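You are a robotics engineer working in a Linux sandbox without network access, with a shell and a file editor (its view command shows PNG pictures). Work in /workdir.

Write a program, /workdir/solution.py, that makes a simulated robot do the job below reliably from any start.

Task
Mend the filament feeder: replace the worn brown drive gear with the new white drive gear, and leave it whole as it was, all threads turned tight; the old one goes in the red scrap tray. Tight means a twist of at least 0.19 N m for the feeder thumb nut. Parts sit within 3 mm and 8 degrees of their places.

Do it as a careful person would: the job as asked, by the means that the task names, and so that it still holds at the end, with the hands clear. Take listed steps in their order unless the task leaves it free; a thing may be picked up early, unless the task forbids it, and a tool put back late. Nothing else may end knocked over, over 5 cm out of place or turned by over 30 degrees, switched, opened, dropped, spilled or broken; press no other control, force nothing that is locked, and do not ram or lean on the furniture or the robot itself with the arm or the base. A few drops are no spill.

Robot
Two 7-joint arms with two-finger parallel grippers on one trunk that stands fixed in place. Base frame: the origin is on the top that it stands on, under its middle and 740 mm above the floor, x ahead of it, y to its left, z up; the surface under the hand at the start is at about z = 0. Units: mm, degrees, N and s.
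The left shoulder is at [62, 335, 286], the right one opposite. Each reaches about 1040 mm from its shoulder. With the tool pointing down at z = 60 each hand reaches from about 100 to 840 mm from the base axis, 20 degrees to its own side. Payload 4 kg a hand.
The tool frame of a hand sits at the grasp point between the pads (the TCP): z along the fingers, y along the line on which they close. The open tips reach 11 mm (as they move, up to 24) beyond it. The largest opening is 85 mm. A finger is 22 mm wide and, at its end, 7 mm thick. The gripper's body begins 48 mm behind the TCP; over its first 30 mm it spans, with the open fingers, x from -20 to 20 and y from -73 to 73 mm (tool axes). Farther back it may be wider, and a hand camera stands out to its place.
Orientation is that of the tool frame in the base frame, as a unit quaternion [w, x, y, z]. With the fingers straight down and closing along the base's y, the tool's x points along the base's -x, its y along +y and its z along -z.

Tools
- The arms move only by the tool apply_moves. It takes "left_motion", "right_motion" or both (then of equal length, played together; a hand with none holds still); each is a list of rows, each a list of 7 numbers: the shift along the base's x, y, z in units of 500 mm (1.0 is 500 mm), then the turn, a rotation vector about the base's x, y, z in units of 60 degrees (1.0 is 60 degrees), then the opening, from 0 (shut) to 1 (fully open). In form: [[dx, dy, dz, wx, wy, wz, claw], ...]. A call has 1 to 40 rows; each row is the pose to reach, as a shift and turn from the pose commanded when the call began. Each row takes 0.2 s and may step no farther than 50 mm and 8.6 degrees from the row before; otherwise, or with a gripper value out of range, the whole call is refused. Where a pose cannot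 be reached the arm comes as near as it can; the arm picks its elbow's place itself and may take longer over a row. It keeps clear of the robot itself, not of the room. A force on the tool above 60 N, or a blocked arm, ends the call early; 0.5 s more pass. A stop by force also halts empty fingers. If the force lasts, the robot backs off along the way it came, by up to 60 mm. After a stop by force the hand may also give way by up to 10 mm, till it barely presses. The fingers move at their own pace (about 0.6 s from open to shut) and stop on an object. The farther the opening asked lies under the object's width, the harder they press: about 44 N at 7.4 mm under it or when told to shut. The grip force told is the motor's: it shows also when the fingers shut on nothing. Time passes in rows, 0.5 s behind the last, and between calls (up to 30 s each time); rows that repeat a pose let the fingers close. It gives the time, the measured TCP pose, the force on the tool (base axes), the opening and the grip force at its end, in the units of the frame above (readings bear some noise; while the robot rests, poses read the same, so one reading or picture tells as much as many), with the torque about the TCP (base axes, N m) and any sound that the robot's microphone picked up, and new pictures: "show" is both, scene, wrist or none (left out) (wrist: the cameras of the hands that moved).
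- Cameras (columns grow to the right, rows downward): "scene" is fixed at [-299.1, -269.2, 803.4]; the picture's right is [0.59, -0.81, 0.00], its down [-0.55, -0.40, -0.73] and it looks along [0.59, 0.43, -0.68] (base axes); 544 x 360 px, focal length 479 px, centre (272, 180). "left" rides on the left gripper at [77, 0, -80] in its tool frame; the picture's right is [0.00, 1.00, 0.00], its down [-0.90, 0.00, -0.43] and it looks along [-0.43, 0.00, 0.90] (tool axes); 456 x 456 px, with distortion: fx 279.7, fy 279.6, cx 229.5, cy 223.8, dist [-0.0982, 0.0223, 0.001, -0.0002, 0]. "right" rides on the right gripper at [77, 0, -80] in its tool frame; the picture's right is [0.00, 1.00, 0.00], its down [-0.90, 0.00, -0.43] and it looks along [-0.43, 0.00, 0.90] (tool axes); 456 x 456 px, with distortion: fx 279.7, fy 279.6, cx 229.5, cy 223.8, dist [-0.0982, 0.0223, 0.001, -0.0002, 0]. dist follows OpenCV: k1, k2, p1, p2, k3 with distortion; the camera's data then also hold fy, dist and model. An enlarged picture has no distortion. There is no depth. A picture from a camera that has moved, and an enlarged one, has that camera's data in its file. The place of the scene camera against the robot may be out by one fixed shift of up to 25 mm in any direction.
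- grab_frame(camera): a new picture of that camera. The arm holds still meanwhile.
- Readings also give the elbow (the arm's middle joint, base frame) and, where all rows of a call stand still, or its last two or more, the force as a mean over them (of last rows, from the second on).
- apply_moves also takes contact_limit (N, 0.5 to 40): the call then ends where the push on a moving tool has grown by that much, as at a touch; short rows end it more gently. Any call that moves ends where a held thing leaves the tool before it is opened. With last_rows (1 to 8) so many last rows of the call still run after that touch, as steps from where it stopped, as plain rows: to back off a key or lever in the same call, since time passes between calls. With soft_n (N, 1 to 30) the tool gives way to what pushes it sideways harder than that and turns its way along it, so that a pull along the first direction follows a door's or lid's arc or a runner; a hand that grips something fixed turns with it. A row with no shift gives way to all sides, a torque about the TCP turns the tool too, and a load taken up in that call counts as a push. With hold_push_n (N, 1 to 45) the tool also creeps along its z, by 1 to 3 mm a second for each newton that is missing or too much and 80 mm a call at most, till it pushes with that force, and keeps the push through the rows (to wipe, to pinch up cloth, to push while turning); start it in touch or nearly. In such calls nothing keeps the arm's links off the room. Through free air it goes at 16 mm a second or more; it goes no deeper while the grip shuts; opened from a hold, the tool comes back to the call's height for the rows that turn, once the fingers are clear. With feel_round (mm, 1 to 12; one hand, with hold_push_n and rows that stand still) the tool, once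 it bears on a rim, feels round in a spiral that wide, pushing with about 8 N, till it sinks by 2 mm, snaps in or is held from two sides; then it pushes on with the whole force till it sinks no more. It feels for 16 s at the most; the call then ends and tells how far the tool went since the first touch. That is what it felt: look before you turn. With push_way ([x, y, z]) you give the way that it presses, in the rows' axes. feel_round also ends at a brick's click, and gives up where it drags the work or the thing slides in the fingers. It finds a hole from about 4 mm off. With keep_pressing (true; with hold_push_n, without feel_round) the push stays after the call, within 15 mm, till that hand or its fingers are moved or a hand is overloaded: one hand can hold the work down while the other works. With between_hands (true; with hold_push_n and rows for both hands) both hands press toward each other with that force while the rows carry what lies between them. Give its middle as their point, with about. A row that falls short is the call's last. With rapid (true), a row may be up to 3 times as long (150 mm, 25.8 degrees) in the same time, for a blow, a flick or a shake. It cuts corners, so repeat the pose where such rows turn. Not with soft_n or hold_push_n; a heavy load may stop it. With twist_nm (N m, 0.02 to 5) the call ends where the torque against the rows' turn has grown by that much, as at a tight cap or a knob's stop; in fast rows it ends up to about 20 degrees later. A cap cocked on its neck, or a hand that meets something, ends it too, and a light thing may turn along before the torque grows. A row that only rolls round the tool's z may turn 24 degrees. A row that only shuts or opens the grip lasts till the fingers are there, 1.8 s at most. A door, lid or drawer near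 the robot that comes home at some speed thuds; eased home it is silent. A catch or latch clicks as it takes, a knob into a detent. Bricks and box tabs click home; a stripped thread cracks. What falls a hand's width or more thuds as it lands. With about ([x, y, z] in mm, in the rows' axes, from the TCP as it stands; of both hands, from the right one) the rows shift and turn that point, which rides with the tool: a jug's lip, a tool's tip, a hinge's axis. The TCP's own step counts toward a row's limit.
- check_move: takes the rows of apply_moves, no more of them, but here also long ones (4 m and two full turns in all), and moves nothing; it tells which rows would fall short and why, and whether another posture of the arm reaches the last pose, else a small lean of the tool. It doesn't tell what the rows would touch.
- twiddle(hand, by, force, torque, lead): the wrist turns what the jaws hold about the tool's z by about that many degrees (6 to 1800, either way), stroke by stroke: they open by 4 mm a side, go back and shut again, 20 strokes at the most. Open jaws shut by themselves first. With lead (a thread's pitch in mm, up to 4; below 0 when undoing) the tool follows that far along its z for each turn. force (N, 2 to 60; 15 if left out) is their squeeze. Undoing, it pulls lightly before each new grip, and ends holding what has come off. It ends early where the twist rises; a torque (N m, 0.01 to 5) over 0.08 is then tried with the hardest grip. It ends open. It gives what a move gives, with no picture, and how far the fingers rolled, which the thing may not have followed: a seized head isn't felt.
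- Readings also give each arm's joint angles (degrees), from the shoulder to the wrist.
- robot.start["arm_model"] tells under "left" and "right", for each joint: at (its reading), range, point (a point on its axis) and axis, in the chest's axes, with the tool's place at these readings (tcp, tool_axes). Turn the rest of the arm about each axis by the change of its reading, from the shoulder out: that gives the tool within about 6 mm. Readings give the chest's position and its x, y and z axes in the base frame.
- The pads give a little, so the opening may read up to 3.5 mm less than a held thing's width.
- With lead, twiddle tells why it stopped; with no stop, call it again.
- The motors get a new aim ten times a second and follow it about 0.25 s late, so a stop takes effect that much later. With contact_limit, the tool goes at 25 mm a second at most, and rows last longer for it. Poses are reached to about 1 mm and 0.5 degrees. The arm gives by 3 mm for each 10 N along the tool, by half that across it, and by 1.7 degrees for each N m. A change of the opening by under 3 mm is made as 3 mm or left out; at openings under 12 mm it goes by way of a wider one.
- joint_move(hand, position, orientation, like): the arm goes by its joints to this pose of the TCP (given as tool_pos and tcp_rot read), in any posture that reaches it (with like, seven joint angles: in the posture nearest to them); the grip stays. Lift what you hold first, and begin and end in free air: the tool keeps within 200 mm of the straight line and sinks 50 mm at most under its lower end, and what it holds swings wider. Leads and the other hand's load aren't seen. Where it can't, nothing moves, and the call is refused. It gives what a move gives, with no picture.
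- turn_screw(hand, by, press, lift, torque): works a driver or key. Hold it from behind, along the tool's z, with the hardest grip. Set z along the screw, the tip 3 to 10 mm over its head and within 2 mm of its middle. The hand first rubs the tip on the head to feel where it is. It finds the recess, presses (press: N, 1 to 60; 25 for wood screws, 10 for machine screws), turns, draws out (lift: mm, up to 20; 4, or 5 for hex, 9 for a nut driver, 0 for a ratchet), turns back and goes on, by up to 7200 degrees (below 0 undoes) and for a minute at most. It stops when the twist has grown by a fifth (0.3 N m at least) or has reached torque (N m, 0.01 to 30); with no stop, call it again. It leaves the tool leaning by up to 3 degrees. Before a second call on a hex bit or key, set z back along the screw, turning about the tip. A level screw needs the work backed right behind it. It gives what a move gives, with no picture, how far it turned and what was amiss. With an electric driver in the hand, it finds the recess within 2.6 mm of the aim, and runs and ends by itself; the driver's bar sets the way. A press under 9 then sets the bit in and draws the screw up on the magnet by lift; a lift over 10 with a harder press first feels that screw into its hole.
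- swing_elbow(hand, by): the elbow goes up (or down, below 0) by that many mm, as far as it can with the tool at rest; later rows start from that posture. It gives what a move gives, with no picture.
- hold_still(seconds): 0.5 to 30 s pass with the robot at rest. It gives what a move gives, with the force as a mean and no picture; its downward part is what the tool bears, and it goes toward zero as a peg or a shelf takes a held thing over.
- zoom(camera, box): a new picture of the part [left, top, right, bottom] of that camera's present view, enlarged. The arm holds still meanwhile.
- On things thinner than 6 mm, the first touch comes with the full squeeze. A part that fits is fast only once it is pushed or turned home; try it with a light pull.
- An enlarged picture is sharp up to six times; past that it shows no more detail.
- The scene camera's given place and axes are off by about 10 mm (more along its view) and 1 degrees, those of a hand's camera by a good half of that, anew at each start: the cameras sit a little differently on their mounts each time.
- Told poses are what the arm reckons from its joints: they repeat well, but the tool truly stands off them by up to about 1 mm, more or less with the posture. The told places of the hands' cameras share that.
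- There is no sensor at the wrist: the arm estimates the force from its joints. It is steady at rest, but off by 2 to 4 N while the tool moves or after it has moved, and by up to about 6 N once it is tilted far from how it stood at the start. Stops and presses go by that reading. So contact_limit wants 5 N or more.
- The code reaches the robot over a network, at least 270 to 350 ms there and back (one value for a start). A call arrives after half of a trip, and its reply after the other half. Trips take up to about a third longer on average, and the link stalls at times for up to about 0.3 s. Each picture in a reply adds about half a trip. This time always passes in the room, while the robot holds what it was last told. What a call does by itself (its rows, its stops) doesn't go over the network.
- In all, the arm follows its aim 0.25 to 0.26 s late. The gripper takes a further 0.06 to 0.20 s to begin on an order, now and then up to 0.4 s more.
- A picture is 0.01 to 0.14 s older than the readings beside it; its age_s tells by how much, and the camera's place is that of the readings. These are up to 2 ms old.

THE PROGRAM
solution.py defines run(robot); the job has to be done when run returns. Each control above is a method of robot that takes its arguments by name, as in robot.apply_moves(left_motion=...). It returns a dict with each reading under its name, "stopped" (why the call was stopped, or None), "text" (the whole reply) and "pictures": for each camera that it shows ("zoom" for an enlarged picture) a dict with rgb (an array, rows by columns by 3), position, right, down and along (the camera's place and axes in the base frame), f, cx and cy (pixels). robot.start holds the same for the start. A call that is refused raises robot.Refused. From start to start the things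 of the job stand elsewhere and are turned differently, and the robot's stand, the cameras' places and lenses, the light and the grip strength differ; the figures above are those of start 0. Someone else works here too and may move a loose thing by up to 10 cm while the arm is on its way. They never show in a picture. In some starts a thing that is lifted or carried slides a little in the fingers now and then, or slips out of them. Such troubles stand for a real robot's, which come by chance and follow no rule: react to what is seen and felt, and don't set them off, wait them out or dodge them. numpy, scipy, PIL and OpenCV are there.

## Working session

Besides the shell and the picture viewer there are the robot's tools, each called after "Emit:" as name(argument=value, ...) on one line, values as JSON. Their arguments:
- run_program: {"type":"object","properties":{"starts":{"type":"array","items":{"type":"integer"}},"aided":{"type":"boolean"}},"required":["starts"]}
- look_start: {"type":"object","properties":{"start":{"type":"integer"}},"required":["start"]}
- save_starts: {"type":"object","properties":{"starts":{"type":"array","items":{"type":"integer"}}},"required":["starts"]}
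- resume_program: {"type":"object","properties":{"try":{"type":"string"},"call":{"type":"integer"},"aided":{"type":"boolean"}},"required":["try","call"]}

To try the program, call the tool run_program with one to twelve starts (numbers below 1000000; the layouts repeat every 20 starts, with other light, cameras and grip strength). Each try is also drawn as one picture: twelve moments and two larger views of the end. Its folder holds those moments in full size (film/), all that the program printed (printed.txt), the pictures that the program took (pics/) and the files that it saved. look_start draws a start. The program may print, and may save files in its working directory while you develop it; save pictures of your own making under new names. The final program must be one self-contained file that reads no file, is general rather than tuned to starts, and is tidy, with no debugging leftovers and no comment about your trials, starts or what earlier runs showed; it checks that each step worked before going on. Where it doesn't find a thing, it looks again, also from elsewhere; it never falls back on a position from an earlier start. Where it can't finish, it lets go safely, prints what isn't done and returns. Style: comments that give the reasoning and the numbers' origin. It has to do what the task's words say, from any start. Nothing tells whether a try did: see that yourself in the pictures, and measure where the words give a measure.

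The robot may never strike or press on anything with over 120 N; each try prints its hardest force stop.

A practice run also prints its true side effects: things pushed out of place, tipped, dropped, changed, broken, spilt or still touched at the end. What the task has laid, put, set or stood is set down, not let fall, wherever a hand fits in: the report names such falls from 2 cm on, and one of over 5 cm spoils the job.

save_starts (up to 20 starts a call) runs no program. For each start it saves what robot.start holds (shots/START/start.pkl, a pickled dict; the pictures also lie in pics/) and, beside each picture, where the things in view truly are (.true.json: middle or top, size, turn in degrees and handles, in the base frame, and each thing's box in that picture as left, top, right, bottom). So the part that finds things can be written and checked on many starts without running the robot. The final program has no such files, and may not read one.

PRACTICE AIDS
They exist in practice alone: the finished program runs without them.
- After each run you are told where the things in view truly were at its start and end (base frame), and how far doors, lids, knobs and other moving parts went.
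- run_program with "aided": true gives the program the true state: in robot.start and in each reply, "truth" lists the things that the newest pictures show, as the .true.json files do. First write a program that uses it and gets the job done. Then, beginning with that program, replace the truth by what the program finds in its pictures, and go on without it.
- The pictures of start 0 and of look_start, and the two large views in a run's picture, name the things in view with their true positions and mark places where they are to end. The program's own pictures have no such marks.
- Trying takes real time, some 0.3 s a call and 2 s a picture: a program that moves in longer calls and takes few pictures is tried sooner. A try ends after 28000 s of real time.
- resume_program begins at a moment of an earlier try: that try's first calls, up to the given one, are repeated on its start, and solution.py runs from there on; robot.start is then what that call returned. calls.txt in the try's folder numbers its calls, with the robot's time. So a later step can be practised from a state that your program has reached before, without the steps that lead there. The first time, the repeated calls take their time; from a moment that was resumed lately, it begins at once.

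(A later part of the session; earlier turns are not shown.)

Emit:
run_program(starts=[300,301,302,303,304,305,306,307,308,309,310,311])

```text
start 300: the program ran to its end; ended at 1539 s after 542 calls; force stops 0; side effects: none; picture: runs/031_start300/film.png
truly, at the start (base frame, mm): new white drive gear middle [273.0, 76.0, 16.0], turned 160.0 degrees; orange gear cover middle [185.0, 200.0, 80.0], turned -90.0 degrees; feeder thumb nut middle [185.0, 272.0, 86.0], turned -90.0 degrees; feeder thumb nut middle [185.0, 128.0, 86.0], turned -90.0 degrees; yellow feed wheel middle [185.0, 220.0, 94.0], turned -90.0 degrees; worn brown drive gear middle [185.0, 180.0, 50.0], turned -90.0 degrees; red scrap tray inside top [300.0, -200.0, 4.0], turned -90.0 degrees; leaflet middle [496.0, 242.0, 133.0], turned -100.0 degrees; gear peg middle [180.0, 0.0, 9.0], turned -90.0 degrees; red scrap tray middle [300.0, -200.0, 14.0], turned -90.0 degrees
truly, at the end (base frame, mm): new white drive gear middle [185.0, 180.0, 50.0], turned 159.0 degrees; orange gear cover middle [185.0, 200.0, 80.0], turned -90.0 degrees; feeder thumb nut middle [185.0, 272.0, 86.0], turned 67.0 degrees; feeder thumb nut middle [185.0, 128.0, 86.0], turned 62.0 degrees; yellow feed wheel middle [185.0, 220.0, 94.0], turned -91.0 degrees; worn brown drive gear middle [300.0, -202.0, 20.0], turned -88.0 degrees; red scrap tray inside top [300.0, -200.0, 4.0], turned -90.0 degrees; red scrap tray middle [300.0, -200.0, 14.0], turned -90.0 degrees
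The feeder is mended and the old gear is in the scrap tray.

start 301: the program ran to its end; ended at 529 s after 393 calls; force stops 0; side effects: none; picture: runs/031_start301/film.png
truly, at the start (base frame, mm): steel pinion middle [185.0, 220.0, 46.0], turned -72.0 degrees; new white drive gear middle [304.0, 44.0, 16.0], turned -86.0 degrees; orange gear cover middle [185.0, 200.0, 80.0], turned -90.0 degrees; feeder thumb nut middle [185.0, 272.0, 86.0], turned -90.0 degrees; feeder thumb nut middle [185.0, 128.0, 86.0], turned -90.0 degrees; yellow feed wheel middle [185.0, 220.0, 94.0], turned -90.0 degrees; worn brown drive gear middle [185.0, 180.0, 50.0], turned -90.0 degrees; red scrap tray inside top [300.0, -200.0, 4.0], turned -90.0 degrees; leaflet middle [504.0, 150.0, 133.0], turned -97.0 degrees; gear peg middle [180.0, 0.0, 9.0], turned -90.0 degrees; red scrap tray middle [300.0, -200.0, 14.0], turned -90.0 degrees
truly, at the end (base frame, mm): steel pinion middle [185.0, 220.0, 46.0], turned -72.0 degrees; new white drive gear middle [304.0, 44.0, 16.0], turned -86.0 degrees; orange gear cover middle [185.0, 200.0, 80.0], turned -90.0 degrees; feeder thumb nut middle [185.0, 272.0, 86.0], turned -90.0 degrees; feeder thumb nut middle [185.0, 128.0, 86.0], turned -90.0 degrees; yellow feed wheel middle [185.0, 220.0, 94.0], turned -90.0 degrees; worn brown drive gear middle [185.0, 180.0, 50.0], turned -90.0 degrees; red scrap tray inside top [300.0, -200.0, 4.0], turned -90.0 degrees; red scrap tray middle [300.0, -200.0, 14.0], turned -90.0 degrees
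Stopped: the feeder was not found. Not done: find the feeder, the new gear and the tray; take off the feed wheel; take off the thumb nut by the wheel; take off the thumb nut by the gear; take off the gear cover; take off the thrust bearing; put the old gear in the tray; fit the white drive gear; fit the thrust bearing; fit the gear cover; fit the thumb nut by the gear; fit the thumb nut by the wheel; fit the feed wheel; see that the old gear is still in the tray.

start 302: the program ran to its end; ended at 1657 s after 558 calls; force stops 0; side effects: none; picture: runs/031_start302/film.png
truly, at the start (base frame, mm): new white drive gear middle [378.0, 126.0, 16.0], turned -60.0 degrees; orange gear cover middle [235.0, 200.0, 80.0], turned -90.0 degrees; feeder thumb nut middle [235.0, 272.0, 86.0], turned -90.0 degrees; feeder thumb nut middle [235.0, 128.0, 86.0], turned -90.0 degrees; yellow feed wheel middle [235.0, 220.0, 94.0], turned -90.0 degrees; worn brown drive gear middle [235.0, 180.0, 50.0], turned -90.0 degrees; red scrap tray inside top [350.0, -200.0, 4.0], turned -90.0 degrees; leaflet middle [599.0, 253.0, 133.0], turned -97.0 degrees; gear peg middle [344.0, 88.0, 9.0], turned -94.0 degrees; red scrap tray middle [350.0, -200.0, 14.0], turned -90.0 degrees
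truly, at the end (base frame, mm): new white drive gear middle [235.0, 180.0, 50.0], turned -56.0 degrees; orange gear cover middle [236.0, 200.0, 80.0], turned -90.0 degrees; feeder thumb nut middle [235.0, 272.0, 86.0], turned -116.0 degrees; feeder thumb nut middle [235.0, 128.0, 86.0], turned -117.0 degrees; yellow feed wheel middle [235.0, 220.0, 94.0], turned -91.0 degrees; worn brown drive gear middle [350.0, -201.0, 20.0], turned -90.0 degrees; red scrap tray inside top [350.0, -200.0, 4.0], turned -90.0 degrees; red scrap tray middle [350.0, -200.0, 14.0], turned -90.0 degrees; gear peg middle [344.0, 88.0, 9.0], turned -94.0 degrees
The feeder is mended and the old gear is in the scrap tray.

start 303: the program ran to its end; ended at 1552 s after 558 calls; force stops 0; side effects: none; picture: runs/031_start303/film.png
truly, at the start (base frame, mm): steel pinion middle [235.0, 170.0, 46.0], turned -72.0 degrees; new white drive gear middle [359.0, 104.0, 16.0], turned 159.0 degrees; orange gear cover middle [235.0, 150.0, 80.0], turned -90.0 degrees; feeder thumb nut middle [235.0, 222.0, 86.0], turned -90.0 degrees; feeder thumb nut middle [235.0, 78.0, 86.0], turned -90.0 degrees; yellow feed wheel middle [235.0, 170.0, 94.0], turned -90.0 degrees; worn brown drive gear middle [235.0, 130.0, 50.0], turned -90.0 degrees; red scrap tray inside top [350.0, -250.0, 4.0], turned -90.0 degrees; gear peg middle [230.0, -50.0, 9.0], turned -90.0 degrees; leaflet middle [619.0, 288.0, 133.0], turned -101.0 degrees; red scrap tray middle [350.0, -250.0, 14.0], turned -90.0 degrees
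truly, at the end (base frame, mm): steel pinion middle [235.0, 170.0, 46.0], turned -65.0 degrees; new white drive gear middle [235.0, 130.0, 50.0], turned 157.0 degrees; orange gear cover middle [235.0, 150.0, 80.0], turned -90.0 degrees; feeder thumb nut middle [235.0, 222.0, 86.0], turned -117.0 degrees; feeder thumb nut middle [235.0, 78.0, 86.0], turned 75.0 degrees; yellow feed wheel middle [235.0, 170.0, 94.0], turned -90.0 degrees; worn brown drive gear middle [350.0, -250.0, 20.0], turned -91.0 degrees; red scrap tray inside top [350.0, -250.0, 4.0], turned -90.0 degrees; red scrap tray middle [350.0, -250.0, 14.0], turned -90.0 degrees; gear peg middle [230.0, -50.0, 9.0], turned -90.0 degrees
The feeder is mended and the old gear is in the scrap tray.

start 304: the program ran to its end; ended at 1587 s after 593 calls; force stops 0; side effects: none; picture: runs/031_start304/film.png
truly, at the start (base frame, mm): new white drive gear middle [100.0, -126.0, 16.0], turned -144.0 degrees; orange gear cover middle [235.0, 50.0, 80.0], turned -90.0 degrees; feeder thumb nut middle [235.0, 122.0, 86.0], turned -90.0 degrees; feeder thumb nut middle [235.0, -22.0, 86.0], turned -90.0 degrees; yellow feed wheel middle [235.0, 70.0, 94.0], turned -90.0 degrees; worn brown drive gear middle [235.0, 30.0, 50.0], turned -90.0 degrees; red scrap tray inside top [350.0, -350.0, 4.0], turned -90.0 degrees; leaflet middle [630.0, -62.0, 133.0], turned -93.0 degrees; red scrap tray middle [350.0, -350.0, 14.0], turned -90.0 degrees; gear peg middle [230.0, -150.0, 9.0], turned -90.0 degrees
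truly, at the end (base frame, mm): new white drive gear middle [235.0, 30.0, 50.0], turned -141.0 degrees; orange gear cover middle [235.0, 50.0, 80.0], turned -90.0 degrees; feeder thumb nut middle [235.0, 122.0, 86.0], turned -118.0 degrees; feeder thumb nut middle [235.0, -22.0, 86.0], turned 72.0 degrees; yellow feed wheel middle [235.0, 70.0, 94.0], turned -91.0 degrees; worn brown drive gear middle [350.0, -351.0, 20.0], turned -90.0 degrees; red scrap tray inside top [350.0, -350.0, 4.0], turned -90.0 degrees; red scrap tray middle [350.0, -350.0, 14.0], turned -90.0 degrees; gear peg middle [230.0, -150.0, 9.0], turned -90.0 degrees
The feeder is mended and the old gear is in the scrap tray.

start 305: the program ran to its end; ended at 1589 s after 560 calls; force stops 0; side effects: none; picture: runs/031_start305/film.png
truly, at the start (base frame, mm): new white drive gear middle [213.0, -134.0, 16.0], turned -152.0 degrees; orange gear cover middle [135.0, 50.0, 80.0], turned -90.0 degrees; feeder thumb nut middle [135.0, 122.0, 86.0], turned -90.0 degrees; feeder thumb nut middle [135.0, -22.0, 86.0], turned -90.0 degrees; yellow feed wheel middle [135.0, 70.0, 94.0], turned -90.0 degrees; worn brown drive gear middle [135.0, 30.0, 50.0], turned -90.0 degrees; red scrap tray inside top [250.0, -350.0, 4.0], turned -90.0 degrees; leaflet middle [492.0, -65.0, 133.0], turned -80.0 degrees; red scrap tray middle [250.0, -350.0, 14.0], turned -90.0 degrees; gear peg middle [130.0, -150.0, 9.0], turned -90.0 degrees
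truly, at the end (base frame, mm): new white drive gear middle [135.0, 29.0, 50.0], turned -152.0 degrees; orange gear cover middle [135.0, 50.0, 80.0], turned -91.0 degrees; feeder thumb nut middle [135.0, 122.0, 86.0], turned 64.0 degrees; feeder thumb nut middle [135.0, -22.0, 86.0], turned -110.0 degrees; yellow feed wheel middle [135.0, 70.0, 94.0], turned -90.0 degrees; worn brown drive gear middle [249.0, -352.0, 20.0], turned -152.0 degrees; red scrap tray inside top [250.0, -350.0, 4.0], turned -90.0 degrees; red scrap tray middle [250.0, -350.0, 14.0], turned -90.0 degrees; gear peg middle [130.0, -150.0, 9.0], turned -90.0 degrees
The feeder is mended and the old gear is in the scrap tray.

start 306: the program ran to its end; ended at 1544 s after 537 calls; force stops 0; side effects: none; picture: runs/031_start306/film.png
truly, at the start (base frame, mm): new white drive gear middle [151.0, 2.0, 16.0], turned -85.0 degrees; orange gear cover middle [235.0, 150.0, 80.0], turned -90.0 degrees; feeder thumb nut middle [235.0, 222.0, 86.0], turned -90.0 degrees; feeder thumb nut middle [235.0, 78.0, 86.0], turned -90.0 degrees; yellow feed wheel middle [235.0, 170.0, 94.0], turned -90.0 degrees; worn brown drive gear middle [235.0, 130.0, 50.0], turned -90.0 degrees; red scrap tray inside top [350.0, -250.0, 4.0], turned -90.0 degrees; leaflet middle [544.0, 133.0, 133.0], turned -74.0 degrees; gear peg middle [230.0, -50.0, 9.0], turned -90.0 degrees; red scrap tray middle [350.0, -250.0, 14.0], turned -90.0 degrees
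truly, at the end (base frame, mm): new white drive gear middle [235.0, 130.0, 50.0], turned -80.0 degrees; orange gear cover middle [235.0, 150.0, 80.0], turned -90.0 degrees; feeder thumb nut middle [235.0, 222.0, 86.0], turned -116.0 degrees; feeder thumb nut middle [235.0, 78.0, 86.0], turned 77.0 degrees; yellow feed wheel middle [235.0, 170.0, 94.0], turned -92.0 degrees; worn brown drive gear middle [351.0, -250.0, 20.0], turned -91.0 degrees; red scrap tray inside top [350.0, -250.0, 4.0], turned -90.0 degrees; red scrap tray middle [350.0, -250.0, 14.0], turned -90.0 degrees; gear peg middle [230.0, -50.0, 9.0], turned -90.0 degrees
The feeder is mended and the old gear is in the scrap tray.

start 307: the program ran to its end; ended at 1514 s after 529 calls; force stops 0; side effects: none; picture: runs/031_start307/film.png
truly, at the start (base frame, mm): new white drive gear middle [347.0, -195.0, 16.0], turned 22.0 degrees; orange gear cover middle [235.0, 50.0, 80.0], turned -90.0 degrees; feeder thumb nut middle [235.0, 122.0, 86.0], turned -90.0 degrees; feeder thumb nut middle [235.0, -22.0, 86.0], turned -90.0 degrees; yellow feed wheel middle [235.0, 70.0, 94.0], turned -90.0 degrees; worn brown drive gear middle [235.0, 30.0, 50.0], turned -90.0 degrees; red scrap tray inside top [350.0, -350.0, 4.0], turned -90.0 degrees; leaflet middle [554.0, 103.0, 133.0], turned -109.0 degrees; red scrap tray middle [350.0, -350.0, 14.0], turned -90.0 degrees; gear peg middle [230.0, -150.0, 9.0], turned -90.0 degrees
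truly, at the end (base frame, mm): new white drive gear middle [235.0, 30.0, 50.0], turned 21.0 degrees; orange gear cover middle [235.0, 50.0, 80.0], turned -90.0 degrees; feeder thumb nut middle [235.0, 122.0, 86.0], turned -118.0 degrees; feeder thumb nut middle [235.0, -22.0, 86.0], turned 76.0 degrees; yellow feed wheel middle [235.0, 70.0, 94.0], turned -89.0 degrees; worn brown drive gear middle [350.0, -350.0, 20.0], turned -89.0 degrees; red scrap tray inside top [350.0, -350.0, 4.0], turned -90.0 degrees; red scrap tray middle [350.0, -350.0, 14.0], turned -90.0 degrees; gear peg middle [230.0, -150.0, 9.0], turned -90.0 degrees
The feeder is mended and the old gear is in the scrap tray.

start 308: the program ran to its end; ended at 1545 s after 563 calls; force stops 0; side effects: none; picture: runs/031_start308/film.png
truly, at the start (base frame, mm): new white drive gear middle [135.0, -169.0, 16.0], turned -161.0 degrees; orange gear cover middle [235.0, 100.0, 80.0], turned -90.0 degrees; feeder thumb nut middle [235.0, 172.0, 86.0], turned -90.0 degrees; feeder thumb nut middle [235.0, 28.0, 86.0], turned -90.0 degrees; yellow feed wheel middle [235.0, 120.0, 94.0], turned -90.0 degrees; worn brown drive gear middle [235.0, 80.0, 50.0], turned -90.0 degrees; red scrap tray inside top [350.0, -300.0, 4.0], turned -90.0 degrees; leaflet middle [528.0, 18.0, 133.0], turned -104.0 degrees; gear peg middle [230.0, -100.0, 9.0], turned -90.0 degrees; red scrap tray middle [350.0, -300.0, 14.0], turned -90.0 degrees
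truly, at the end (base frame, mm): new white drive gear middle [235.0, 79.0, 50.0], turned -131.0 degrees; orange gear cover middle [235.0, 100.0, 80.0], turned -90.0 degrees; feeder thumb nut middle [235.0, 172.0, 86.0], turned -114.0 degrees; feeder thumb nut middle [235.0, 28.0, 86.0], turned 76.0 degrees; yellow feed wheel middle [235.0, 120.0, 94.0], turned -90.0 degrees; worn brown drive gear middle [351.0, -301.0, 20.0], turned -91.0 degrees; red scrap tray inside top [350.0, -300.0, 4.0], turned -90.0 degrees; red scrap tray middle [350.0, -300.0, 14.0], turned -90.0 degrees; gear peg middle [230.0, -100.0, 9.0], turned -90.0 degrees
The feeder is mended and the old gear is in the scrap tray.

start 309: the program ran to its end; ended at 1545 s after 532 calls; force stops 0; side effects: none; picture: runs/031_start309/film.png
truly, at the start (base frame, mm): new white drive gear middle [369.0, 38.0, 16.0], turned -13.0 degrees; orange gear cover middle [235.0, 200.0, 80.0], turned -90.0 degrees; feeder thumb nut middle [235.0, 272.0, 86.0], turned -90.0 degrees; feeder thumb nut middle [235.0, 128.0, 86.0], turned -90.0 degrees; yellow feed wheel middle [235.0, 220.0, 94.0], turned -90.0 degrees; worn brown drive gear middle [235.0, 180.0, 50.0], turned -90.0 degrees; red scrap tray inside top [350.0, -200.0, 4.0], turned -90.0 degrees; gear peg middle [230.0, 0.0, 9.0], turned -90.0 degrees; red scrap tray middle [350.0, -200.0, 14.0], turned -90.0 degrees; leaflet middle [528.0, 311.0, 133.0], turned -90.0 degrees
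truly, at the end (base frame, mm): new white drive gear middle [235.0, 180.0, 50.0], turned -13.0 degrees; orange gear cover middle [235.0, 200.0, 80.0], turned -91.0 degrees; feeder thumb nut middle [235.0, 272.0, 86.0], turned -124.0 degrees; feeder thumb nut middle [235.0, 128.0, 86.0], turned 73.0 degrees; yellow feed wheel middle [235.0, 220.0, 94.0], turned -92.0 degrees; worn brown drive gear middle [351.0, -200.0, 20.0], turned -96.0 degrees; red scrap tray inside top [350.0, -200.0, 4.0], turned -90.0 degrees; red scrap tray middle [350.0, -200.0, 14.0], turned -90.0 degrees; gear peg middle [230.0, 0.0, 9.0], turned -90.0 degrees; leaflet middle [528.0, 311.0, 133.0], turned -90.0 degrees
The feeder is mended and the old gear is in the scrap tray.

start 310: the program ran to its end; ended at 1631 s after 600 calls; force stops 0; side effects: none; picture: runs/031_start310/film.png
truly, at the start (base frame, mm): steel pinion middle [235.0, 170.0, 46.0], turned -72.0 degrees; new white drive gear middle [105.0, 29.0, 16.0], turned 107.0 degrees; orange gear cover middle [235.0, 150.0, 80.0], turned -90.0 degrees; feeder thumb nut middle [235.0, 222.0, 86.0], turned -90.0 degrees; feeder thumb nut middle [235.0, 78.0, 86.0], turned -90.0 degrees; yellow feed wheel middle [235.0, 170.0, 94.0], turned -90.0 degrees; worn brown drive gear middle [235.0, 130.0, 50.0], turned -90.0 degrees; red scrap tray inside top [350.0, -250.0, 4.0], turned -90.0 degrees; leaflet middle [602.0, 94.0, 133.0], turned -95.0 degrees; gear peg middle [230.0, -50.0, 9.0], turned -90.0 degrees; red scrap tray middle [350.0, -250.0, 14.0], turned -90.0 degrees
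truly, at the end (base frame, mm): steel pinion middle [235.0, 170.0, 46.0], turned -72.0 degrees; new white drive gear middle [235.0, 129.0, 50.0], turned -161.0 degrees; orange gear cover middle [235.0, 150.0, 80.0], turned -90.0 degrees; feeder thumb nut middle [235.0, 222.0, 86.0], turned -119.0 degrees; feeder thumb nut middle [235.0, 78.0, 86.0], turned 77.0 degrees; yellow feed wheel middle [235.0, 170.0, 94.0], turned -107.0 degrees; worn brown drive gear middle [351.0, -250.0, 20.0], turned -84.0 degrees; red scrap tray inside top [350.0, -250.0, 4.0], turned -90.0 degrees; red scrap tray middle [350.0, -250.0, 14.0], turned -90.0 degrees; gear peg middle [230.0, -50.0, 9.0], turned -90.0 degrees
The feeder is mended and the old gear is in the scrap tray.

start 311: the program ran to its end; ended at 1676 s after 610 calls; force stops 0; side effects: none; picture: runs/031_start311/film.png
truly, at the start (base frame, mm): new white drive gear middle [223.0, 36.0, 16.0], turned 82.0 degrees; orange gear cover middle [235.0, 150.0, 80.0], turned -90.0 degrees; feeder thumb nut middle [235.0, 222.0, 86.0], turned -90.0 degrees; feeder thumb nut middle [235.0, 78.0, 86.0], turned -90.0 degrees; yellow feed wheel middle [235.0, 170.0, 94.0], turned -90.0 degrees; worn brown drive gear middle [235.0, 130.0, 50.0], turned -90.0 degrees; red scrap tray inside top [350.0, -250.0, 4.0], turned -90.0 degrees; leaflet middle [593.0, 65.0, 133.0], turned -77.0 degrees; gear peg middle [230.0, -50.0, 9.0], turned -90.0 degrees; red scrap tray middle [350.0, -250.0, 14.0], turned -90.0 degrees
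truly, at the end (base frame, mm): new white drive gear middle [235.0, 129.0, 50.0], turned 82.0 degrees; orange gear cover middle [235.0, 150.0, 80.0], turned -90.0 degrees; feeder thumb nut middle [235.0, 222.0, 86.0], turned -120.0 degrees; feeder thumb nut middle [235.0, 78.0, 86.0], turned 61.0 degrees; yellow feed wheel middle [235.0, 170.0, 94.0], turned -93.0 degrees; worn brown drive gear middle [350.0, -250.0, 20.0], turned -91.0 degrees; red scrap tray inside top [350.0, -250.0, 4.0], turned -90.0 degrees; red scrap tray middle [350.0, -250.0, 14.0], turned -90.0 degrees; gear peg middle [230.0, -50.0, 9.0], turned -90.0 degrees
The feeder is mended and the old gear is in the scrap tray.
```

```bash
cd /workdir; ls runs/031_start301 runs/031_start301/pics | head -80; head -50 runs/031_start301/calls.txt | cut -c1-200; cat runs/031_start301/printed.txt | head
```

```text
runs/031_start301:
calls.txt
film
film.png
pics
printed.txt
solution.py

runs/031_start301/pics:
000_left.json
000_left.png
000_right.json
000_right.png
000_scene.json
000_scene.png
010_right.json
010_right.png
013_right.json
013_right.png
018_right.json
018_right.png
022_right.json
022_right.png
027_right.json
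027_right.png
030_right.json
030_right.png
034_right.json
034_right.png
038_right.json
038_right.png
042_right.json
042_right.png
047_right.json
047_right.png
050_right.json
050_right.png
056_right.json
056_right.png
059_right.json
059_right.png
063_right.json
063_right.png
070_right.json
070_right.png
073_right.json
073_right.png
078_right.json
078_right.png
081_right.json
081_right.png
087_right.json
087_right.png
093_right.json
093_right.png
096_right.json
096_right.png
100_right.json
100_right.png
104_right.json
104_right.png
107_right.json
107_right.png
111_right.json
111_right.png
116_right.json
116_right.png
119_right.json
119_right.png
124_right.json
124_right.png
129_right.json
129_right.png
133_right.json
133_right.png
137_right.json
137_right.png
140_right.json
140_right.png
145_right.json
1 1.1 s apply_moves
2 3.3 s apply_moves
3 5.1 s apply_moves
4 6.1 s apply_moves
5 7.2 s apply_moves
6 7.5 s check_move
7 11.1 s apply_moves
8 11.5 s grab_frame
9 12.0 s check_move
10 14.2 s apply_moves
11 14.5 s grab_frame
12 15.0 s check_move
13 17.6 s apply_moves
14 19.4 s apply_moves
15 19.8 s grab_frame
16 20.3 s check_move
17 22.9 s apply_moves
18 23.2 s grab_frame
19 23.8 s check_move
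20 29.4 s apply_moves
21 30.8 s apply_moves
22 31.1 s grab_frame
23 31.6 s check_move
24 33.8 s apply_moves
25 34.2 s grab_frame
26 34.7 s check_move
27 37.0 s apply_moves
28 37.4 s grab_frame
29 38.1 s check_move
30 42.5 s apply_moves
31 42.9 s grab_frame
32 43.4 s check_move
33 45.5 s apply_moves
34 46.6 s apply_moves
35 46.9 s grab_frame
36 47.4 s check_move
37 50.0 s apply_moves
38 51.8 s apply_moves
39 52.2 s grab_frame
40 52.8 s check_move
41 54.8 s apply_moves
42 55.1 s grab_frame
43 55.6 s check_move
44 60.5 s apply_moves
45 61.8 s apply_moves
46 62.1 s grab_frame
47 62.7 s check_move
48 65.5 s apply_moves
49 65.8 s grab_frame
50 66.4 s check_move
Stopped: the feeder was not found. Not done: find the feeder, the new gear and the tray; take off the feed wheel; take off the thumb nut by the wheel; take off the thumb nut by the gear; take off the gear cover; take off the thrust bearing; put the old gear in the tray; fit the white drive gear; fit the thrust bearing; fit the gear cover; fit the thumb nut by the gear; fit the thumb nut by the wheel; fit the feed wheel; see that the old gear is still in the tray.
```

View /workdir/runs/031_start301/film.png

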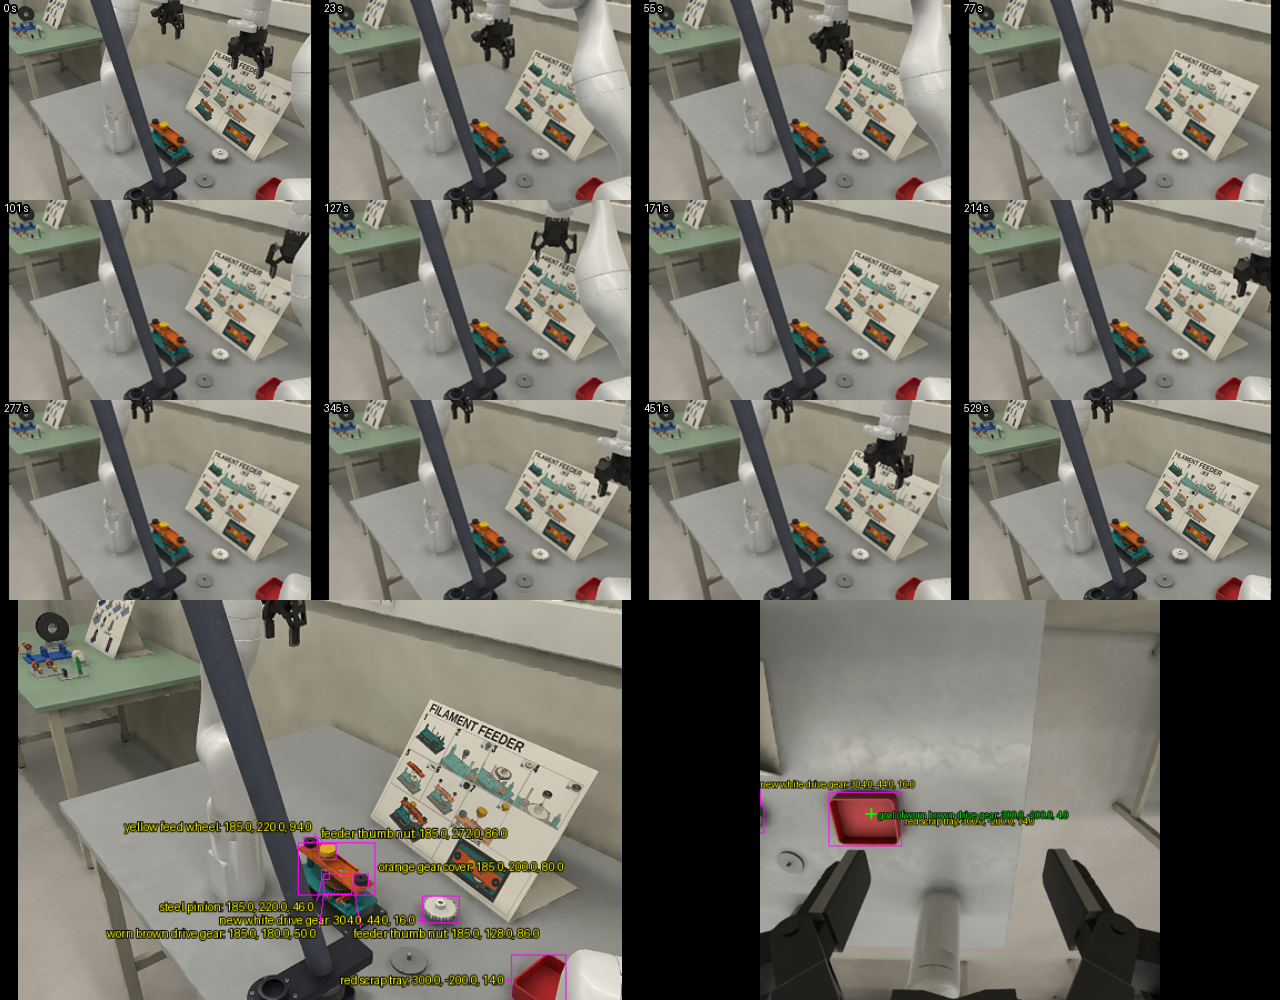

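```bash
cd /workdir && cat src/e_bench.py
```

```text
# ---------------------------------------------------------------------------
# The bench from above: colours, free table, and how high things stand
# ---------------------------------------------------------------------------

class Grid:
    """Level cells over a part of the bench: rows along x, columns along y."""

    def __init__(self, low, high, step):
        self.low, self.step = np.array(low[:2], float), step
        xs, ys = (np.arange(low[k], high[k] + step / 2, step) for k in range(2))
        self.shape = (len(xs), len(ys))
        self.cells = lattice(xs, ys, [0]).reshape(*self.shape, 3)

    def index(self, points):
        cell = np.rint((np.asarray(points)[..., :2] - self.low) / self.step).astype(int)
        return tuple(np.clip(cell[..., k], 0, self.shape[k] - 1) for k in range(2))

    def flatten(self, view, image, z):
        """This view's image as it would look from straight above, for things at height z (one in all, or one a cell)."""
        return sample(image, view.project(self.cells + np.multiply.outer(z, UP)))

    def disc(self, centre, radius):
        return np.hypot(self.cells[..., 0] - centre[0], self.cells[..., 1] - centre[1]) <= radius

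    def box(self, centre, angle, length, width):
        local = (self.cells - at_height(centre, 0)) @ turn('z', angle)
        return (abs(local[..., 0]) <= length / 2) & (abs(local[..., 1]) <= width / 2)


# All that the arm can get at in front of the robot, and a hand's width round it.
BENCH = Grid((-100, -620), (760, 620), 2.0)
# Over the leaflet on its stand (266 mm), the tallest thing on the bench.
TALL = 280
# Higher than the hand gets.
WALL = 2000

# Hue and its tolerance (degrees), least and most saturation. The bounds leave
# room for the light's colour cast.
HUES = {'red': (-3, 14, 0.5, 1.0), 'orange': (19, 10, 0.55, 1.0), 'yellow': (44, 12, 0.45, 1.0),
        'brown': (27, 12, 0.33, 0.68), 'dark red': (0, 18, 0.35, 1.0)}


def coloured(view, colour):
    """For each pixel, from 0 to 1, whether it has this colour."""
    hue, saturation, value = np.moveaxis(cv2.cvtColor(view.rgb.astype(np.float32) / 255, cv2.COLOR_RGB2HSV), -1, 0)
    if colour in HUES:
        middle, spread, least, most = HUES[colour]
        return ((abs(wrap(hue - middle)) <= spread) & (saturation >= least) & (saturation <= most)
                & (value > 0.15)).astype(np.float32)
    # Black and white go by the grey table, which fills most of any picture's lighter half.
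    share = value / np.percentile(value, 65)
    ramp = (share - 0.95) / 0.3 if colour == 'white' else (0.75 - share) / 0.25
    return (np.clip(ramp, 0, 1) * (saturation < 0.35)).astype(np.float32)


def bare_table(view):
    """The pixels that show table: the largest stretch that no sharp edge crosses."""
    dx, dy = view.gradients()
    slope = np.sqrt((dx * dx + dy * dy).mean(2))
    # The table's grain and the camera's noise set the median; outlines stand well over it.
    floor = max(0.7, np.median(slope))
    labels, _ = ndimage.label(slope > 2.6 * floor, np.ones((3, 3)))
    edges = np.isin(labels, labels[slope > 5.5 * floor])
    # Edges are widened by 5 pixels to seal their gaps, and the table then gets 4 of them back.
    labels, _ = ndimage.label(ndimage.distance_transform_edt(~edges) > 5)
    table = labels == 1 + np.bincount(labels.ravel())[1:].argmax()
    return (ndimage.distance_transform_edt(~table) <= 4).astype(np.float32)


def carve(views):
    """How high anything can stand in each cell of the bench.

    Where a view sees table through a point in the air, that point is empty. What
    no view has seen through counts as tall.
    """
    coarse = Grid(BENCH.low, BENCH.cells[-1, -1], 2 * BENCH.step)
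    tables = [bare_table(view) for view in views]
    heights = np.full(coarse.shape, TALL, np.float32)
    unseen = np.ones(coarse.shape, bool)
    for z in range(0, TALL, 10):
        points = coarse.cells[unseen] + z * UP
        votes = np.sum([sample(table, view.project(points)) > 0.5 for view, table in zip(views, tables)], 0)
        # One view alone may miss a flat grey thing, so bare table takes two.
        empty = votes >= (2 if z == 0 else 1)
        heights[coarse.index(points[empty])] = z
        unseen[coarse.index(points[empty])] = False
    return heights[coarse.index(BENCH.cells)]


def rectangles(view, colour, z, length, width):
    """Centre and heading of each patch of this colour that has about this size at height z."""
    mask = BENCH.flatten(view, coloured(view, colour), z) > 0.5
    # Closing bridges what stands on the patch, such as the wheel on the cover.
    labels, _ = ndimage.label(cv2.morphologyEx(mask.astype(np.uint8), cv2.MORPH_CLOSE, np.ones((7, 7))))
    for label in np.flatnonzero(np.bincount(labels.ravel())[1:] * BENCH.step ** 2 > 0.4 * length * width) + 1:
        centre, sides, angle = cv2.minAreaRect(BENCH.cells[labels == label][:, :2].astype(np.float32))
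        # A seen side wall makes a patch larger, a blurred rim smaller.
        if -14 < max(sides) - length < 24 and -10 < min(sides) - width < 28:
            yield at_height(centre, 0), angle + (90 if sides[1] > sides[0] else 0)


def patches(views, masks, radius, z, weights):
    """Places, the likeliest first, where a patch of this radius stands out in the views' masks at the cells' heights z."""
    size, scores = radius / BENCH.step, []
    for view, mask in zip(views, masks):
        mask = BENCH.flatten(view, mask, z) * weights
        # Blurred by half its radius, even an oblong has one peak, at its middle.
        inner, outer = (cv2.GaussianBlur(mask, (0, 0), share * size, borderType=cv2.BORDER_CONSTANT)
                        for share in (0.5, 1.0))
        scores.append(np.maximum(inner - outer, 0))
    # Two views must agree where there are two, which fades what lies at other heights.
    score = np.sort(scores, 0)[-2:].mean(0)
    peaks = (score == ndimage.maximum_filter(score, round(2 * size))) & (score > 0.04)
    return (BENCH.cells[peaks] + np.outer(z[peaks], UP))[np.argsort(-score[peaks])]
```

```bash
cd /workdir && cat src/g_workplace.py
```

```text
# ---------------------------------------------------------------------------
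# The workplace: what stands where, how to get there, and how to find things
# ---------------------------------------------------------------------------

# A wire model on its thing matches 0.4 to 0.85; on anything else it stays under this.
MATCHED = 0.29
# How high a small thing that is no part of the job may stand; the spare gear's peg is 18 mm.
SMALL = 20.0


class Workplace:
    """The right arm, with what it has seen of the bench."""

    def __init__(self, robot):
        self.arm, self.other_arm = Arm(robot, 'right'), Arm(robot, 'left')
        self.camera = Camera(self.arm)
        self.fixed = np.zeros(BENCH.shape, np.float32)
        self.feeder_place, self.feeder_heading = None, None
        self.things = []
        # The part in the fingers, and its foot and axes in tool axes.
        self.held, self.hold_position, self.hold_rotation = None, None, None
        self.lean_error = 0.0

    def on_feeder(self, station, z):
        return self.feeder_place + turn('z', self.feeder_heading) @ [station, 0, z]

    # ----- Room for the hand -----

    def chart(self, views):
        """Draws the height map of all that stays where it is."""
        fixed = carve(views)
        # The table ends at a wall, in the last row where it shows over more than a hand's width.
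        table_end = np.flatnonzero((fixed == 0).sum(1) * BENCH.step > 80).max(initial=0)
        # The views cannot see behind the feeder, the tray and the robot; their real shapes stand in for that.
        feet = (self.arm.foot, self.other_arm.foot, np.zeros(3))
        known = BENCH.box(self.feeder_place, self.feeder_heading, 270, 180) | (BENCH.cells[..., 0] < 70)
        for foot in feet:
            known |= BENCH.disc(foot, 130)
        for view in views:
            for centre, angle in rectangles(view, 'red', TRAY.height, *TRAY.boxes[0][:2]):
                known |= BENCH.box(centre, angle, 180, 160)
        # Nor can they tell how high a small thing is. Under 130 mm across, it only marks the table as taken.
        cores = ndimage.distance_transform_edt((fixed > 0) & ~known) * BENCH.step > 65
        low = known | (ndimage.distance_transform_edt(~cores) * BENCH.step > 100)
        fixed[low] = np.minimum(fixed[low], 1)
        fixed[table_end:] = WALL
        for foot in feet:
            fixed[BENCH.disc(foot, 48)] = TALL
        for length, width, top in FEEDER_BOXES:
            stamp(fixed, BENCH.box(self.feeder_place, self.feeder_heading, length, width), top)
        for station, radius, top in FEEDER_POSTS:
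            stamp(fixed, BENCH.disc(self.on_feeder(station, 0), radius), top)
        self.fixed = fixed

    def heights(self, margin, without=None):
        """The height map with the loose things in it, each widened by `margin`."""
        heights = self.fixed.copy()
        for thing in self.things:
            if thing.position is not None and thing not in (without, self.held):
                for cells, top in footprints(thing):
                    stamp(heights, cells, top)
        size = 2 * round(margin / BENCH.step) + 1
        return cv2.dilate(heights, cv2.getStructuringElement(cv2.MORPH_ELLIPSE, (size, size)))

    def underside(self, opening, loaded=True):
        """Points of the hand, and of what it holds, in tool axes."""
        points = hand_points(self.arm.width if self.held else opening)
        if self.held and loaded:
            points = np.vstack([points, self.held.shape.bulk() @ self.hold_rotation.T + self.hold_position])
        return points

    @staticmethod
    def headroom(heights, points, pose):
        points = points @ posture(*pose[1:]).T + pose[0]
        return float((points[:, 2] - heights[BENCH.index(points)]).min())

    def route(self, goal, opening, heights):
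        """Up, across and down to a pose, crossing 10 mm over whatever is on the way."""
        start, points = self.arm.pose, self.underside(max(opening, self.arm.opening))
        level = self.arm.between((at_height(start[0], 0), *start[1:]), (at_height(goal[0], 0), *goal[1:]), 10, 6)
        cruise = 10 - min(self.headroom(heights, points, pose) for pose in level)
        return [(at_height(pose[0], max(cruise, pose[0][2])), *pose[1:]) for pose in (start, goal)] + [goal]

    def travel(self, goals, opening=0.0, without=None, above=0.0):
        """Goes to `above` mm over the first of these poses that has room and is in reach, and gives that pose.

        Only the hand needs room there: what it holds is meant to touch.
        """
        tight, loose = self.heights(2, without), np.maximum(self.heights(10), SMALL)
        points, detours = self.underside(opening, loaded=False), []

        def routes():
            for position, bearing, lean in goals:
                goal = (position, self.arm.unwound(bearing, position), lean)
                if goal[1] is not None and self.headroom(tight, points, goal) > -0.5:
                    way = self.route((position + above * UP, *goal[1:]), opening, loose) + [goal]
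                    # 190 mm clears the feeder with any load; a higher way is a last resort.
                    if way[1][0][2] <= max(190, position[2] + above + 1):
                        yield way
                    elif way[1][0][2] < 2 * TALL:
                        detours.append(way)
            yield from sorted(detours, key=lambda way: way[1][0][2])

        step = CARRY_STEP if self.held else FREE_STEP
        if abs(self.arm.lean) > 20:
            # Leaning far over, the arm has little reach to spare.
            upright = self.route((self.arm.position + 30 * UP, self.arm.bearing, 0.0), opening, loose)[1]
            self.arm.rise(upright[0][2], step)
            self.arm.move(self.arm.position, lean=0.0, step=step)
        self.arm.tidy_elbow()
        # Close to its foot the arm would only flip again.
        if self.arm.flipped and not self.held and gap(self.arm.position, self.arm.foot) > 330:
            self.arm.unflip()
        way = next((way for way in routes() if self.arm.can_go(way)), None)
        if way is None:
            if self.arm.flipped:
                self.arm.unflip()
            raise Trouble('the hand has no room there or does not reach')
        self.arm.rise(way[0][0][2], step)
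        if not self.held:
            self.arm.opening = opening
        self.arm.move(*way[1], step=step)
        if way[1][0][2] > way[2][0][2] + 1:
            self.arm.move(*way[2], step=step)
        return way[3]

    def bearings(self, first=None):
        """Bearings all round, the nearest to `first` first; along the feeder if none is given."""
        first = self.feeder_heading if first is None else first
        return [first + turned for turned in sorted(range(-180, 180, 30), key=abs)]

    # ----- Looking -----

    def look_down_on(self, point, distance, aside=0.0, bearings=None):
        """Brings the camera over a point, `aside` mm past it, as near to `distance` as there is room."""
        opening = self.arm.opening if self.held else WIDEST
        self.travel(((point + (distance + higher) * UP - posture(bearing) @ (self.camera.offset - [aside, 0, 0]),
                      bearing, 0.0) for higher in (0, 40, 100, 200) for bearing in bearings or self.bearings()),
                    opening)

    def survey(self, second_round=False):
        """Pictures of the whole bench, with the hand and its load over the tallest thing."""
        if not self.held:
            self.arm.opening = WIDEST
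        self.arm.rise(TALL + 50)
        if self.arm.flipped:
            self.arm.unflip()
        # Looking away from the robot, then back at it from farther out, all within the 600 mm that the
        # upright hand reaches with ease at this height. The fingers hide each picture's lower corners.
        stops = [(340, -380, 130), (310, -160, 170), (270, 40, 180), (240, 225, 180),
                 (380, 160, 20), (410, -80, 10), (420, -330, 0)]
        views = []
        for x, y, bearing in stops:
            position = np.array([x, y, TALL + 50.0]) + second_round * np.array([35, -45, 0])
            pose = (position, self.arm.unwound(bearing, position), 0.0)
            self.arm.tidy_elbow()
            if pose[1] is not None and self.arm.can_go([pose]):
                self.arm.move(*pose)
                views.append(self.camera.whole())
        return views

    def find_feeder(self):
        """Finds the feeder, and with it how the camera sits on its mount."""
        for second_round in (False, True):
            views, guesses = self.survey(second_round), []
            for view in views:
                yellow = coloured(view, 'yellow')
                # The wheel tells the cover's two ends apart; the pictures on the leaflet are too small.
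                for centre, angle in rectangles(view, 'orange', 79, *COVER.boxes[0][:2]):
                    for turned in (angle, angle + 180):
                        rim = WHEEL_TOP.placed(centre, turn('z', turned)).points
                        share = sample(yellow, view.project((rim + rim.mean(0)) / 2)).mean()
                        # The steepest view has the least error from the heights.
                        if share > 0.5:
                            guesses.append((gap(centre, view.position), centre, turned))
            for _, place, turned in sorted(guesses, key=lambda guess: guess[0])[:2]:
                self.feeder_place, self.feeder_heading = place, wrap(turned)
                self.chart(views)
                if self.calibrate():
                    for view in views:
                        view.remount(self.camera.mount)
                    self.chart(views)
                    return views
        raise Trouble('the feeder was not found')

    def calibrate(self):
        """Fits the feeder's place and the camera's mount together.

        The told camera is off by about 6 mm, the parts need half a millimetre. The
        views differ in bearing, height and place so that no error can pass for another.
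        """
        guess = (self.feeder_place, turn('z', self.feeder_heading))
        views, sightings = [], []
        for station, z, turned in ((0, 250, 0), (50, 175, -10), (50, 175, -80), (0, 175, -150), (0, 250, -150),
                                   (-50, 175, -80), (-50, 175, 10)):
            try:
                self.travel([(self.on_feeder(station, z + higher), bearing, 0.0) for higher in (0, 50)
                             for bearing in self.bearings(self.feeder_heading + turned)[:5]], WIDEST)
            except Trouble:
                continue
            view = self.camera.close(CLOSED_FEEDER.placed(*guess).points, 18)
            views.append(view)
            # The whole feeder may show too large or turned; its small pieces are found one by one in spite of that.
            for piece in FEEDER_PIECES:
                wires = piece.placed(*guess)
                pixels = view.project(wires.points + view.search(wires, 22))
                if view.inside(pixels).mean() > 0.8:
                    sightings.append((view, piece.points[::6], pixels[::6]))
        if len(views) < 4:
            return False

        def placing(values):
            for view in views:
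                view.remount(values)
            return at_height(values[6:8], 0), turn('z', values[8])

        def model(values):
            placed = CLOSED_FEEDER.placed(*placing(values))
            return [(view, placed) for view in views]

        def misses(values):
            place, rotation = placing(values)
            return np.concatenate([(view.project(points @ rotation.T + place) - pixels).ravel() / 2
                                   for view, points, pixels in sightings] + [(values - start) / spread])

        start = np.r_[np.zeros(6), self.feeder_place[:2], self.feeder_heading]
        spread = np.array([6, 6, 10, 1, 1, 1, 15, 15, 5])
        rough = least_squares(misses, least_squares(misses, start, loss='soft_l1').x, loss='cauchy').x
        values = fit_edges(model, rough, spread, (7, 5, 4, 3, 2))
        # Over all views the true feeder matches by 0.55 and more.
        if np.mean([view.match(placed.only(view.inside(view.project(placed.points))))[0]
                    for view, placed in model(values)]) < 0.45:
            return False
        self.camera.mount = values[:6]
        self.feeder_place, self.feeder_heading = at_height(values[6:8], 0), values[8]
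        return True

    def has_colour(self, thing, view, position, rotation):
        """Whether the picture shows the thing's colour where the thing would be."""
        points = (0.75 * (thing.shape.bulk() - thing.shape.middle) + thing.shape.middle) @ rotation.T + position
        pixels = view.project(points)
        return sample(coloured(view, thing.colour), pixels[view.inside(pixels)]).sum() > 0.15 * len(points)

    def accept(self, thing, view, match, position, rotation):
        """Takes a fitted pose for the thing's if it matches and is not its twin's."""
        middle = position + rotation @ thing.shape.middle
        twins = [other for other in self.things if other is not thing and other.shape is thing.shape
                 and other.position is not None and np.linalg.norm(other.middle - middle) < 8]
        if match < MATCHED or twins or not self.has_colour(thing, view, position, rotation):
            return False
        thing.position, thing.rotation, thing.dropped = position, rotation, False
        return True

    def see_standing(self, thing, foot):
        """Looks from above whether the thing stands upright near this place."""
        shape = thing.shape
        top = foot + shape.height * UP
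        if shape.boxes:
            self.look_down_on(top, 230, aside=shape.radius - 45)
            view = self.camera.close(top, shape.radius + 30)
            # An oblong looks the same both ways round; it is taken to have turned the least.
            was = heading(thing.rotation[:, 0])
            guesses = [(centre + foot[2] * UP, was + wrap(angle - was, 180) + around(4.5, 1.5)) for centre, angle
                       in rectangles(view, thing.colour, top[2], *shape.boxes[0][:2])]
        else:
            self.look_down_on(top, 190)
            view = self.camera.close(top, shape.radius + 16)
            guesses = [(foot, heading(thing.rotation[:, 0]) + np.array(shape.spins()))]
        steps = around(10, 1.6 * view.pixel_size(top))
        for place, angles in guesses:
            _, position, rotation = best_pose(shape, view, place, [turn('z', angle) for angle in angles],
                                              lattice(steps, steps, [0]))
            if self.accept(thing, view, *fit_pose(shape, [view], position, rotation, [2, 2, 0.01, 0.01, 0.01, 5])):
                thing.mounted = False
                return True
        return False

    def see_lying(self, thing, foot):
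        """Looks from three sides whether the thing lies near this place, any way up and at any height."""
        shape, point, views, taken = thing.shape, foot + thing.shape.middle, [], []
        distance = 150 + 1.5 * shape.radius
        for turned in (0, -120, 120):
            try:
                self.look_down_on(point, distance, aside=0.4 * distance,
                                  bearings=[bearing for bearing in self.bearings(self.feeder_heading + turned)
                                            if all(abs(wrap(bearing - other)) > 50 for other in taken)])
            except Trouble:
                continue
            views.append(self.camera.close(point, shape.radius + 25))
            taken.append(self.arm.bearing)
        if len(views) < 2:
            return False
        match, position, rotation = any_pose(shape, thing.colour, views, point)
        if shape is BEARING:
            # Its two faces are alike.
            position, rotation = min(shape.either_way_up(position, rotation), key=lambda pose: tilt(pose[1]))
        if tilt(rotation) <= UPRIGHT:
            rotation = turn('z', heading(rotation[:, 0]))
        # Three views give the height to about 3 mm; the table's is known better.
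        lowest = (shape.bulk() @ rotation.T + position)[:, 2].min()
        if lowest < (6 if self.heights(0, thing)[BENCH.index(position + rotation @ shape.middle)] <= 1 else 2.5):
            position = position - lowest * UP
        if not self.accept(thing, views[0], match, position, rotation):
            return False
        thing.mounted = isinstance(thing, Part) and not thing.tipped and gap(position, thing.post.place) < 2.5
        return True

    def see_mounted(self, part, approach=True):
        """Looks whether the part is on its shaft or stud, and how high. The camera's slant shows the height."""
        shape, post = part.shape, part.post
        seat = at_height(post.place, part.seat)
        if approach:
            self.travel([(at_height(seat, z), bearing, 0.0) for z in (165, 205) for bearing in self.bearings()], WIDEST)
        view = self.camera.close([seat, at_height(seat, post.top + shape.height)], shape.radius + 4)
        rotations = [turn('z', heading(part.rotation[:, 0]) + spin) for spin in shape.spins()]
        # With the hand turned round, the arm's millimetre of error shows twice.
        shifts = lattice(around(0.6, 0.3), around(2.4, 0.3), np.arange(-1, post.top - part.seat + 1, 0.4))
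        _, position, rotation = best_pose(shape, view, seat, rotations, shifts @ turn('z', self.arm.bearing).T)
        match, position, rotation = fit_pose(shape, [view], position, rotation, [0.5, 0.5, 3, 0.5, 0.5, 5])
        # The part is on the axis, so what the fit puts off it along the sight line is really height.
        sight = view.position - position - shape.height * UP
        position = at_height(seat, position[2] - sight[2] * ((position - seat)[:2] @ sight[:2]) / (sight[:2] @ sight[:2]))
        if post.bearing is None and position[2] < part.seat + 3:
            # Until the post's place has been noted, its error shows as a false height of up to 2 mm.
            position = seat
        if self.accept(part, view, match, position, turn('z', heading(rotation[:, 0]))):
            part.mounted = True
            return True
        return False

    def unexplained(self, thing, view):
        """The thing's colour in a picture, faded where it is likely to be something else's.

        That is a twin's, a shade of another coloured thing, or the table's own gleam or shadow.
        """
        share = 1 - 0.7 * bare_table(view)
        for other in self.things:
            if other not in (thing, self.held) and other.position is not None:
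                alike = 0.0 if other.colour == thing.colour else 0.2 if {other.colour, thing.colour} <= set(HUES) else 1.0
                outline = other.shape.outline(view, other.position, other.rotation)
                share[ndimage.binary_dilation(outline, iterations=2)] *= alike
        return share * coloured(view, thing.colour)

    def search(self, thing, views, tried, near=None):
        """Takes a close look at the likeliest patches in these pictures, and adds those that are not it to `tried`."""
        # A thing may lie on the table or on top of the feeder, but not on the leaflet or the robot.
        # The feeder's base plate is a mere ledge, and as dark as a nut.
        length, width, ledge = FEEDER_BOXES[0]
        feeder = BENCH.box(self.feeder_place, self.feeder_heading, length, width)
        ground = self.heights(0, thing) * feeder
        weights = np.where(feeder, ground > ledge, self.fixed < 60).astype(np.float32)
        if near is not None:
            weights *= np.where(BENCH.disc(near, 130), 1.0, 0.6)
        raised, masks = 0.7 * thing.shape.height, [self.unexplained(thing, view) for view in views]
        places = [place - raised * UP for place in patches(views, masks, thing.shape.radius, ground + raised, weights)
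                  if all(gap(place, other) > 10 for other in tried)][:4]
        # From straight above, a part on its head can pass for one on its foot.
        for look in (self.see_lying,) if thing.dropped else (self.see_standing, self.see_lying):
            for place in places:
                try:
                    if look(thing, place):
                        return True
                except Trouble:
                    continue
        tried += places
        return False

    def locate(self, thing):
        """Makes sure where a thing is: where it was left, else near there, else anywhere on the bench."""
        last, mounted, tried = thing.position, thing.mounted, []
        if last is not None:
            thing.dropped |= thing.tipped
            if self.see_mounted(thing) if mounted else not thing.dropped and self.see_standing(thing, last):
                return
            thing.position, thing.mounted, thing.dropped = None, False, thing.dropped or mounted
            # A part that is loose on its post may have tipped on the post's end.
            if (isinstance(thing, Part) and gap(last, thing.post.place) < 10
                    and self.see_lying(thing, at_height(last, thing.rest))):
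                return
            views = []
            for turned in (0, -120):
                self.look_down_on(at_height(last, 0), 330, aside=60, bearings=self.bearings(self.feeder_heading + turned))
                views.append(self.camera.whole())
            if self.search(thing, views, tried, last):
                return
        if not any(self.search(thing, self.survey(second_round), tried, last) for second_round in (False, True)):
            raise Trouble(f'the {thing.name} was not found')


def stamp(heights, cells, top):
    heights[cells] = np.maximum(heights[cells], top)


def footprints(thing):
    """The cells that a loose thing covers, each lot with its top."""
    shape, foot = thing.shape, thing.position
    if thing.tipped:
        return [(BENCH.disc(thing.middle, shape.radius), thing.bulk()[:, 2].max())]
    return ([(BENCH.box(foot, heading(thing.rotation[:, 0]), length, width), foot[2] + top)
             for length, width, top in shape.boxes]
            + [(BENCH.disc(foot, radius), foot[2] + top) for radius, _, top in shape.full_drums()])
```

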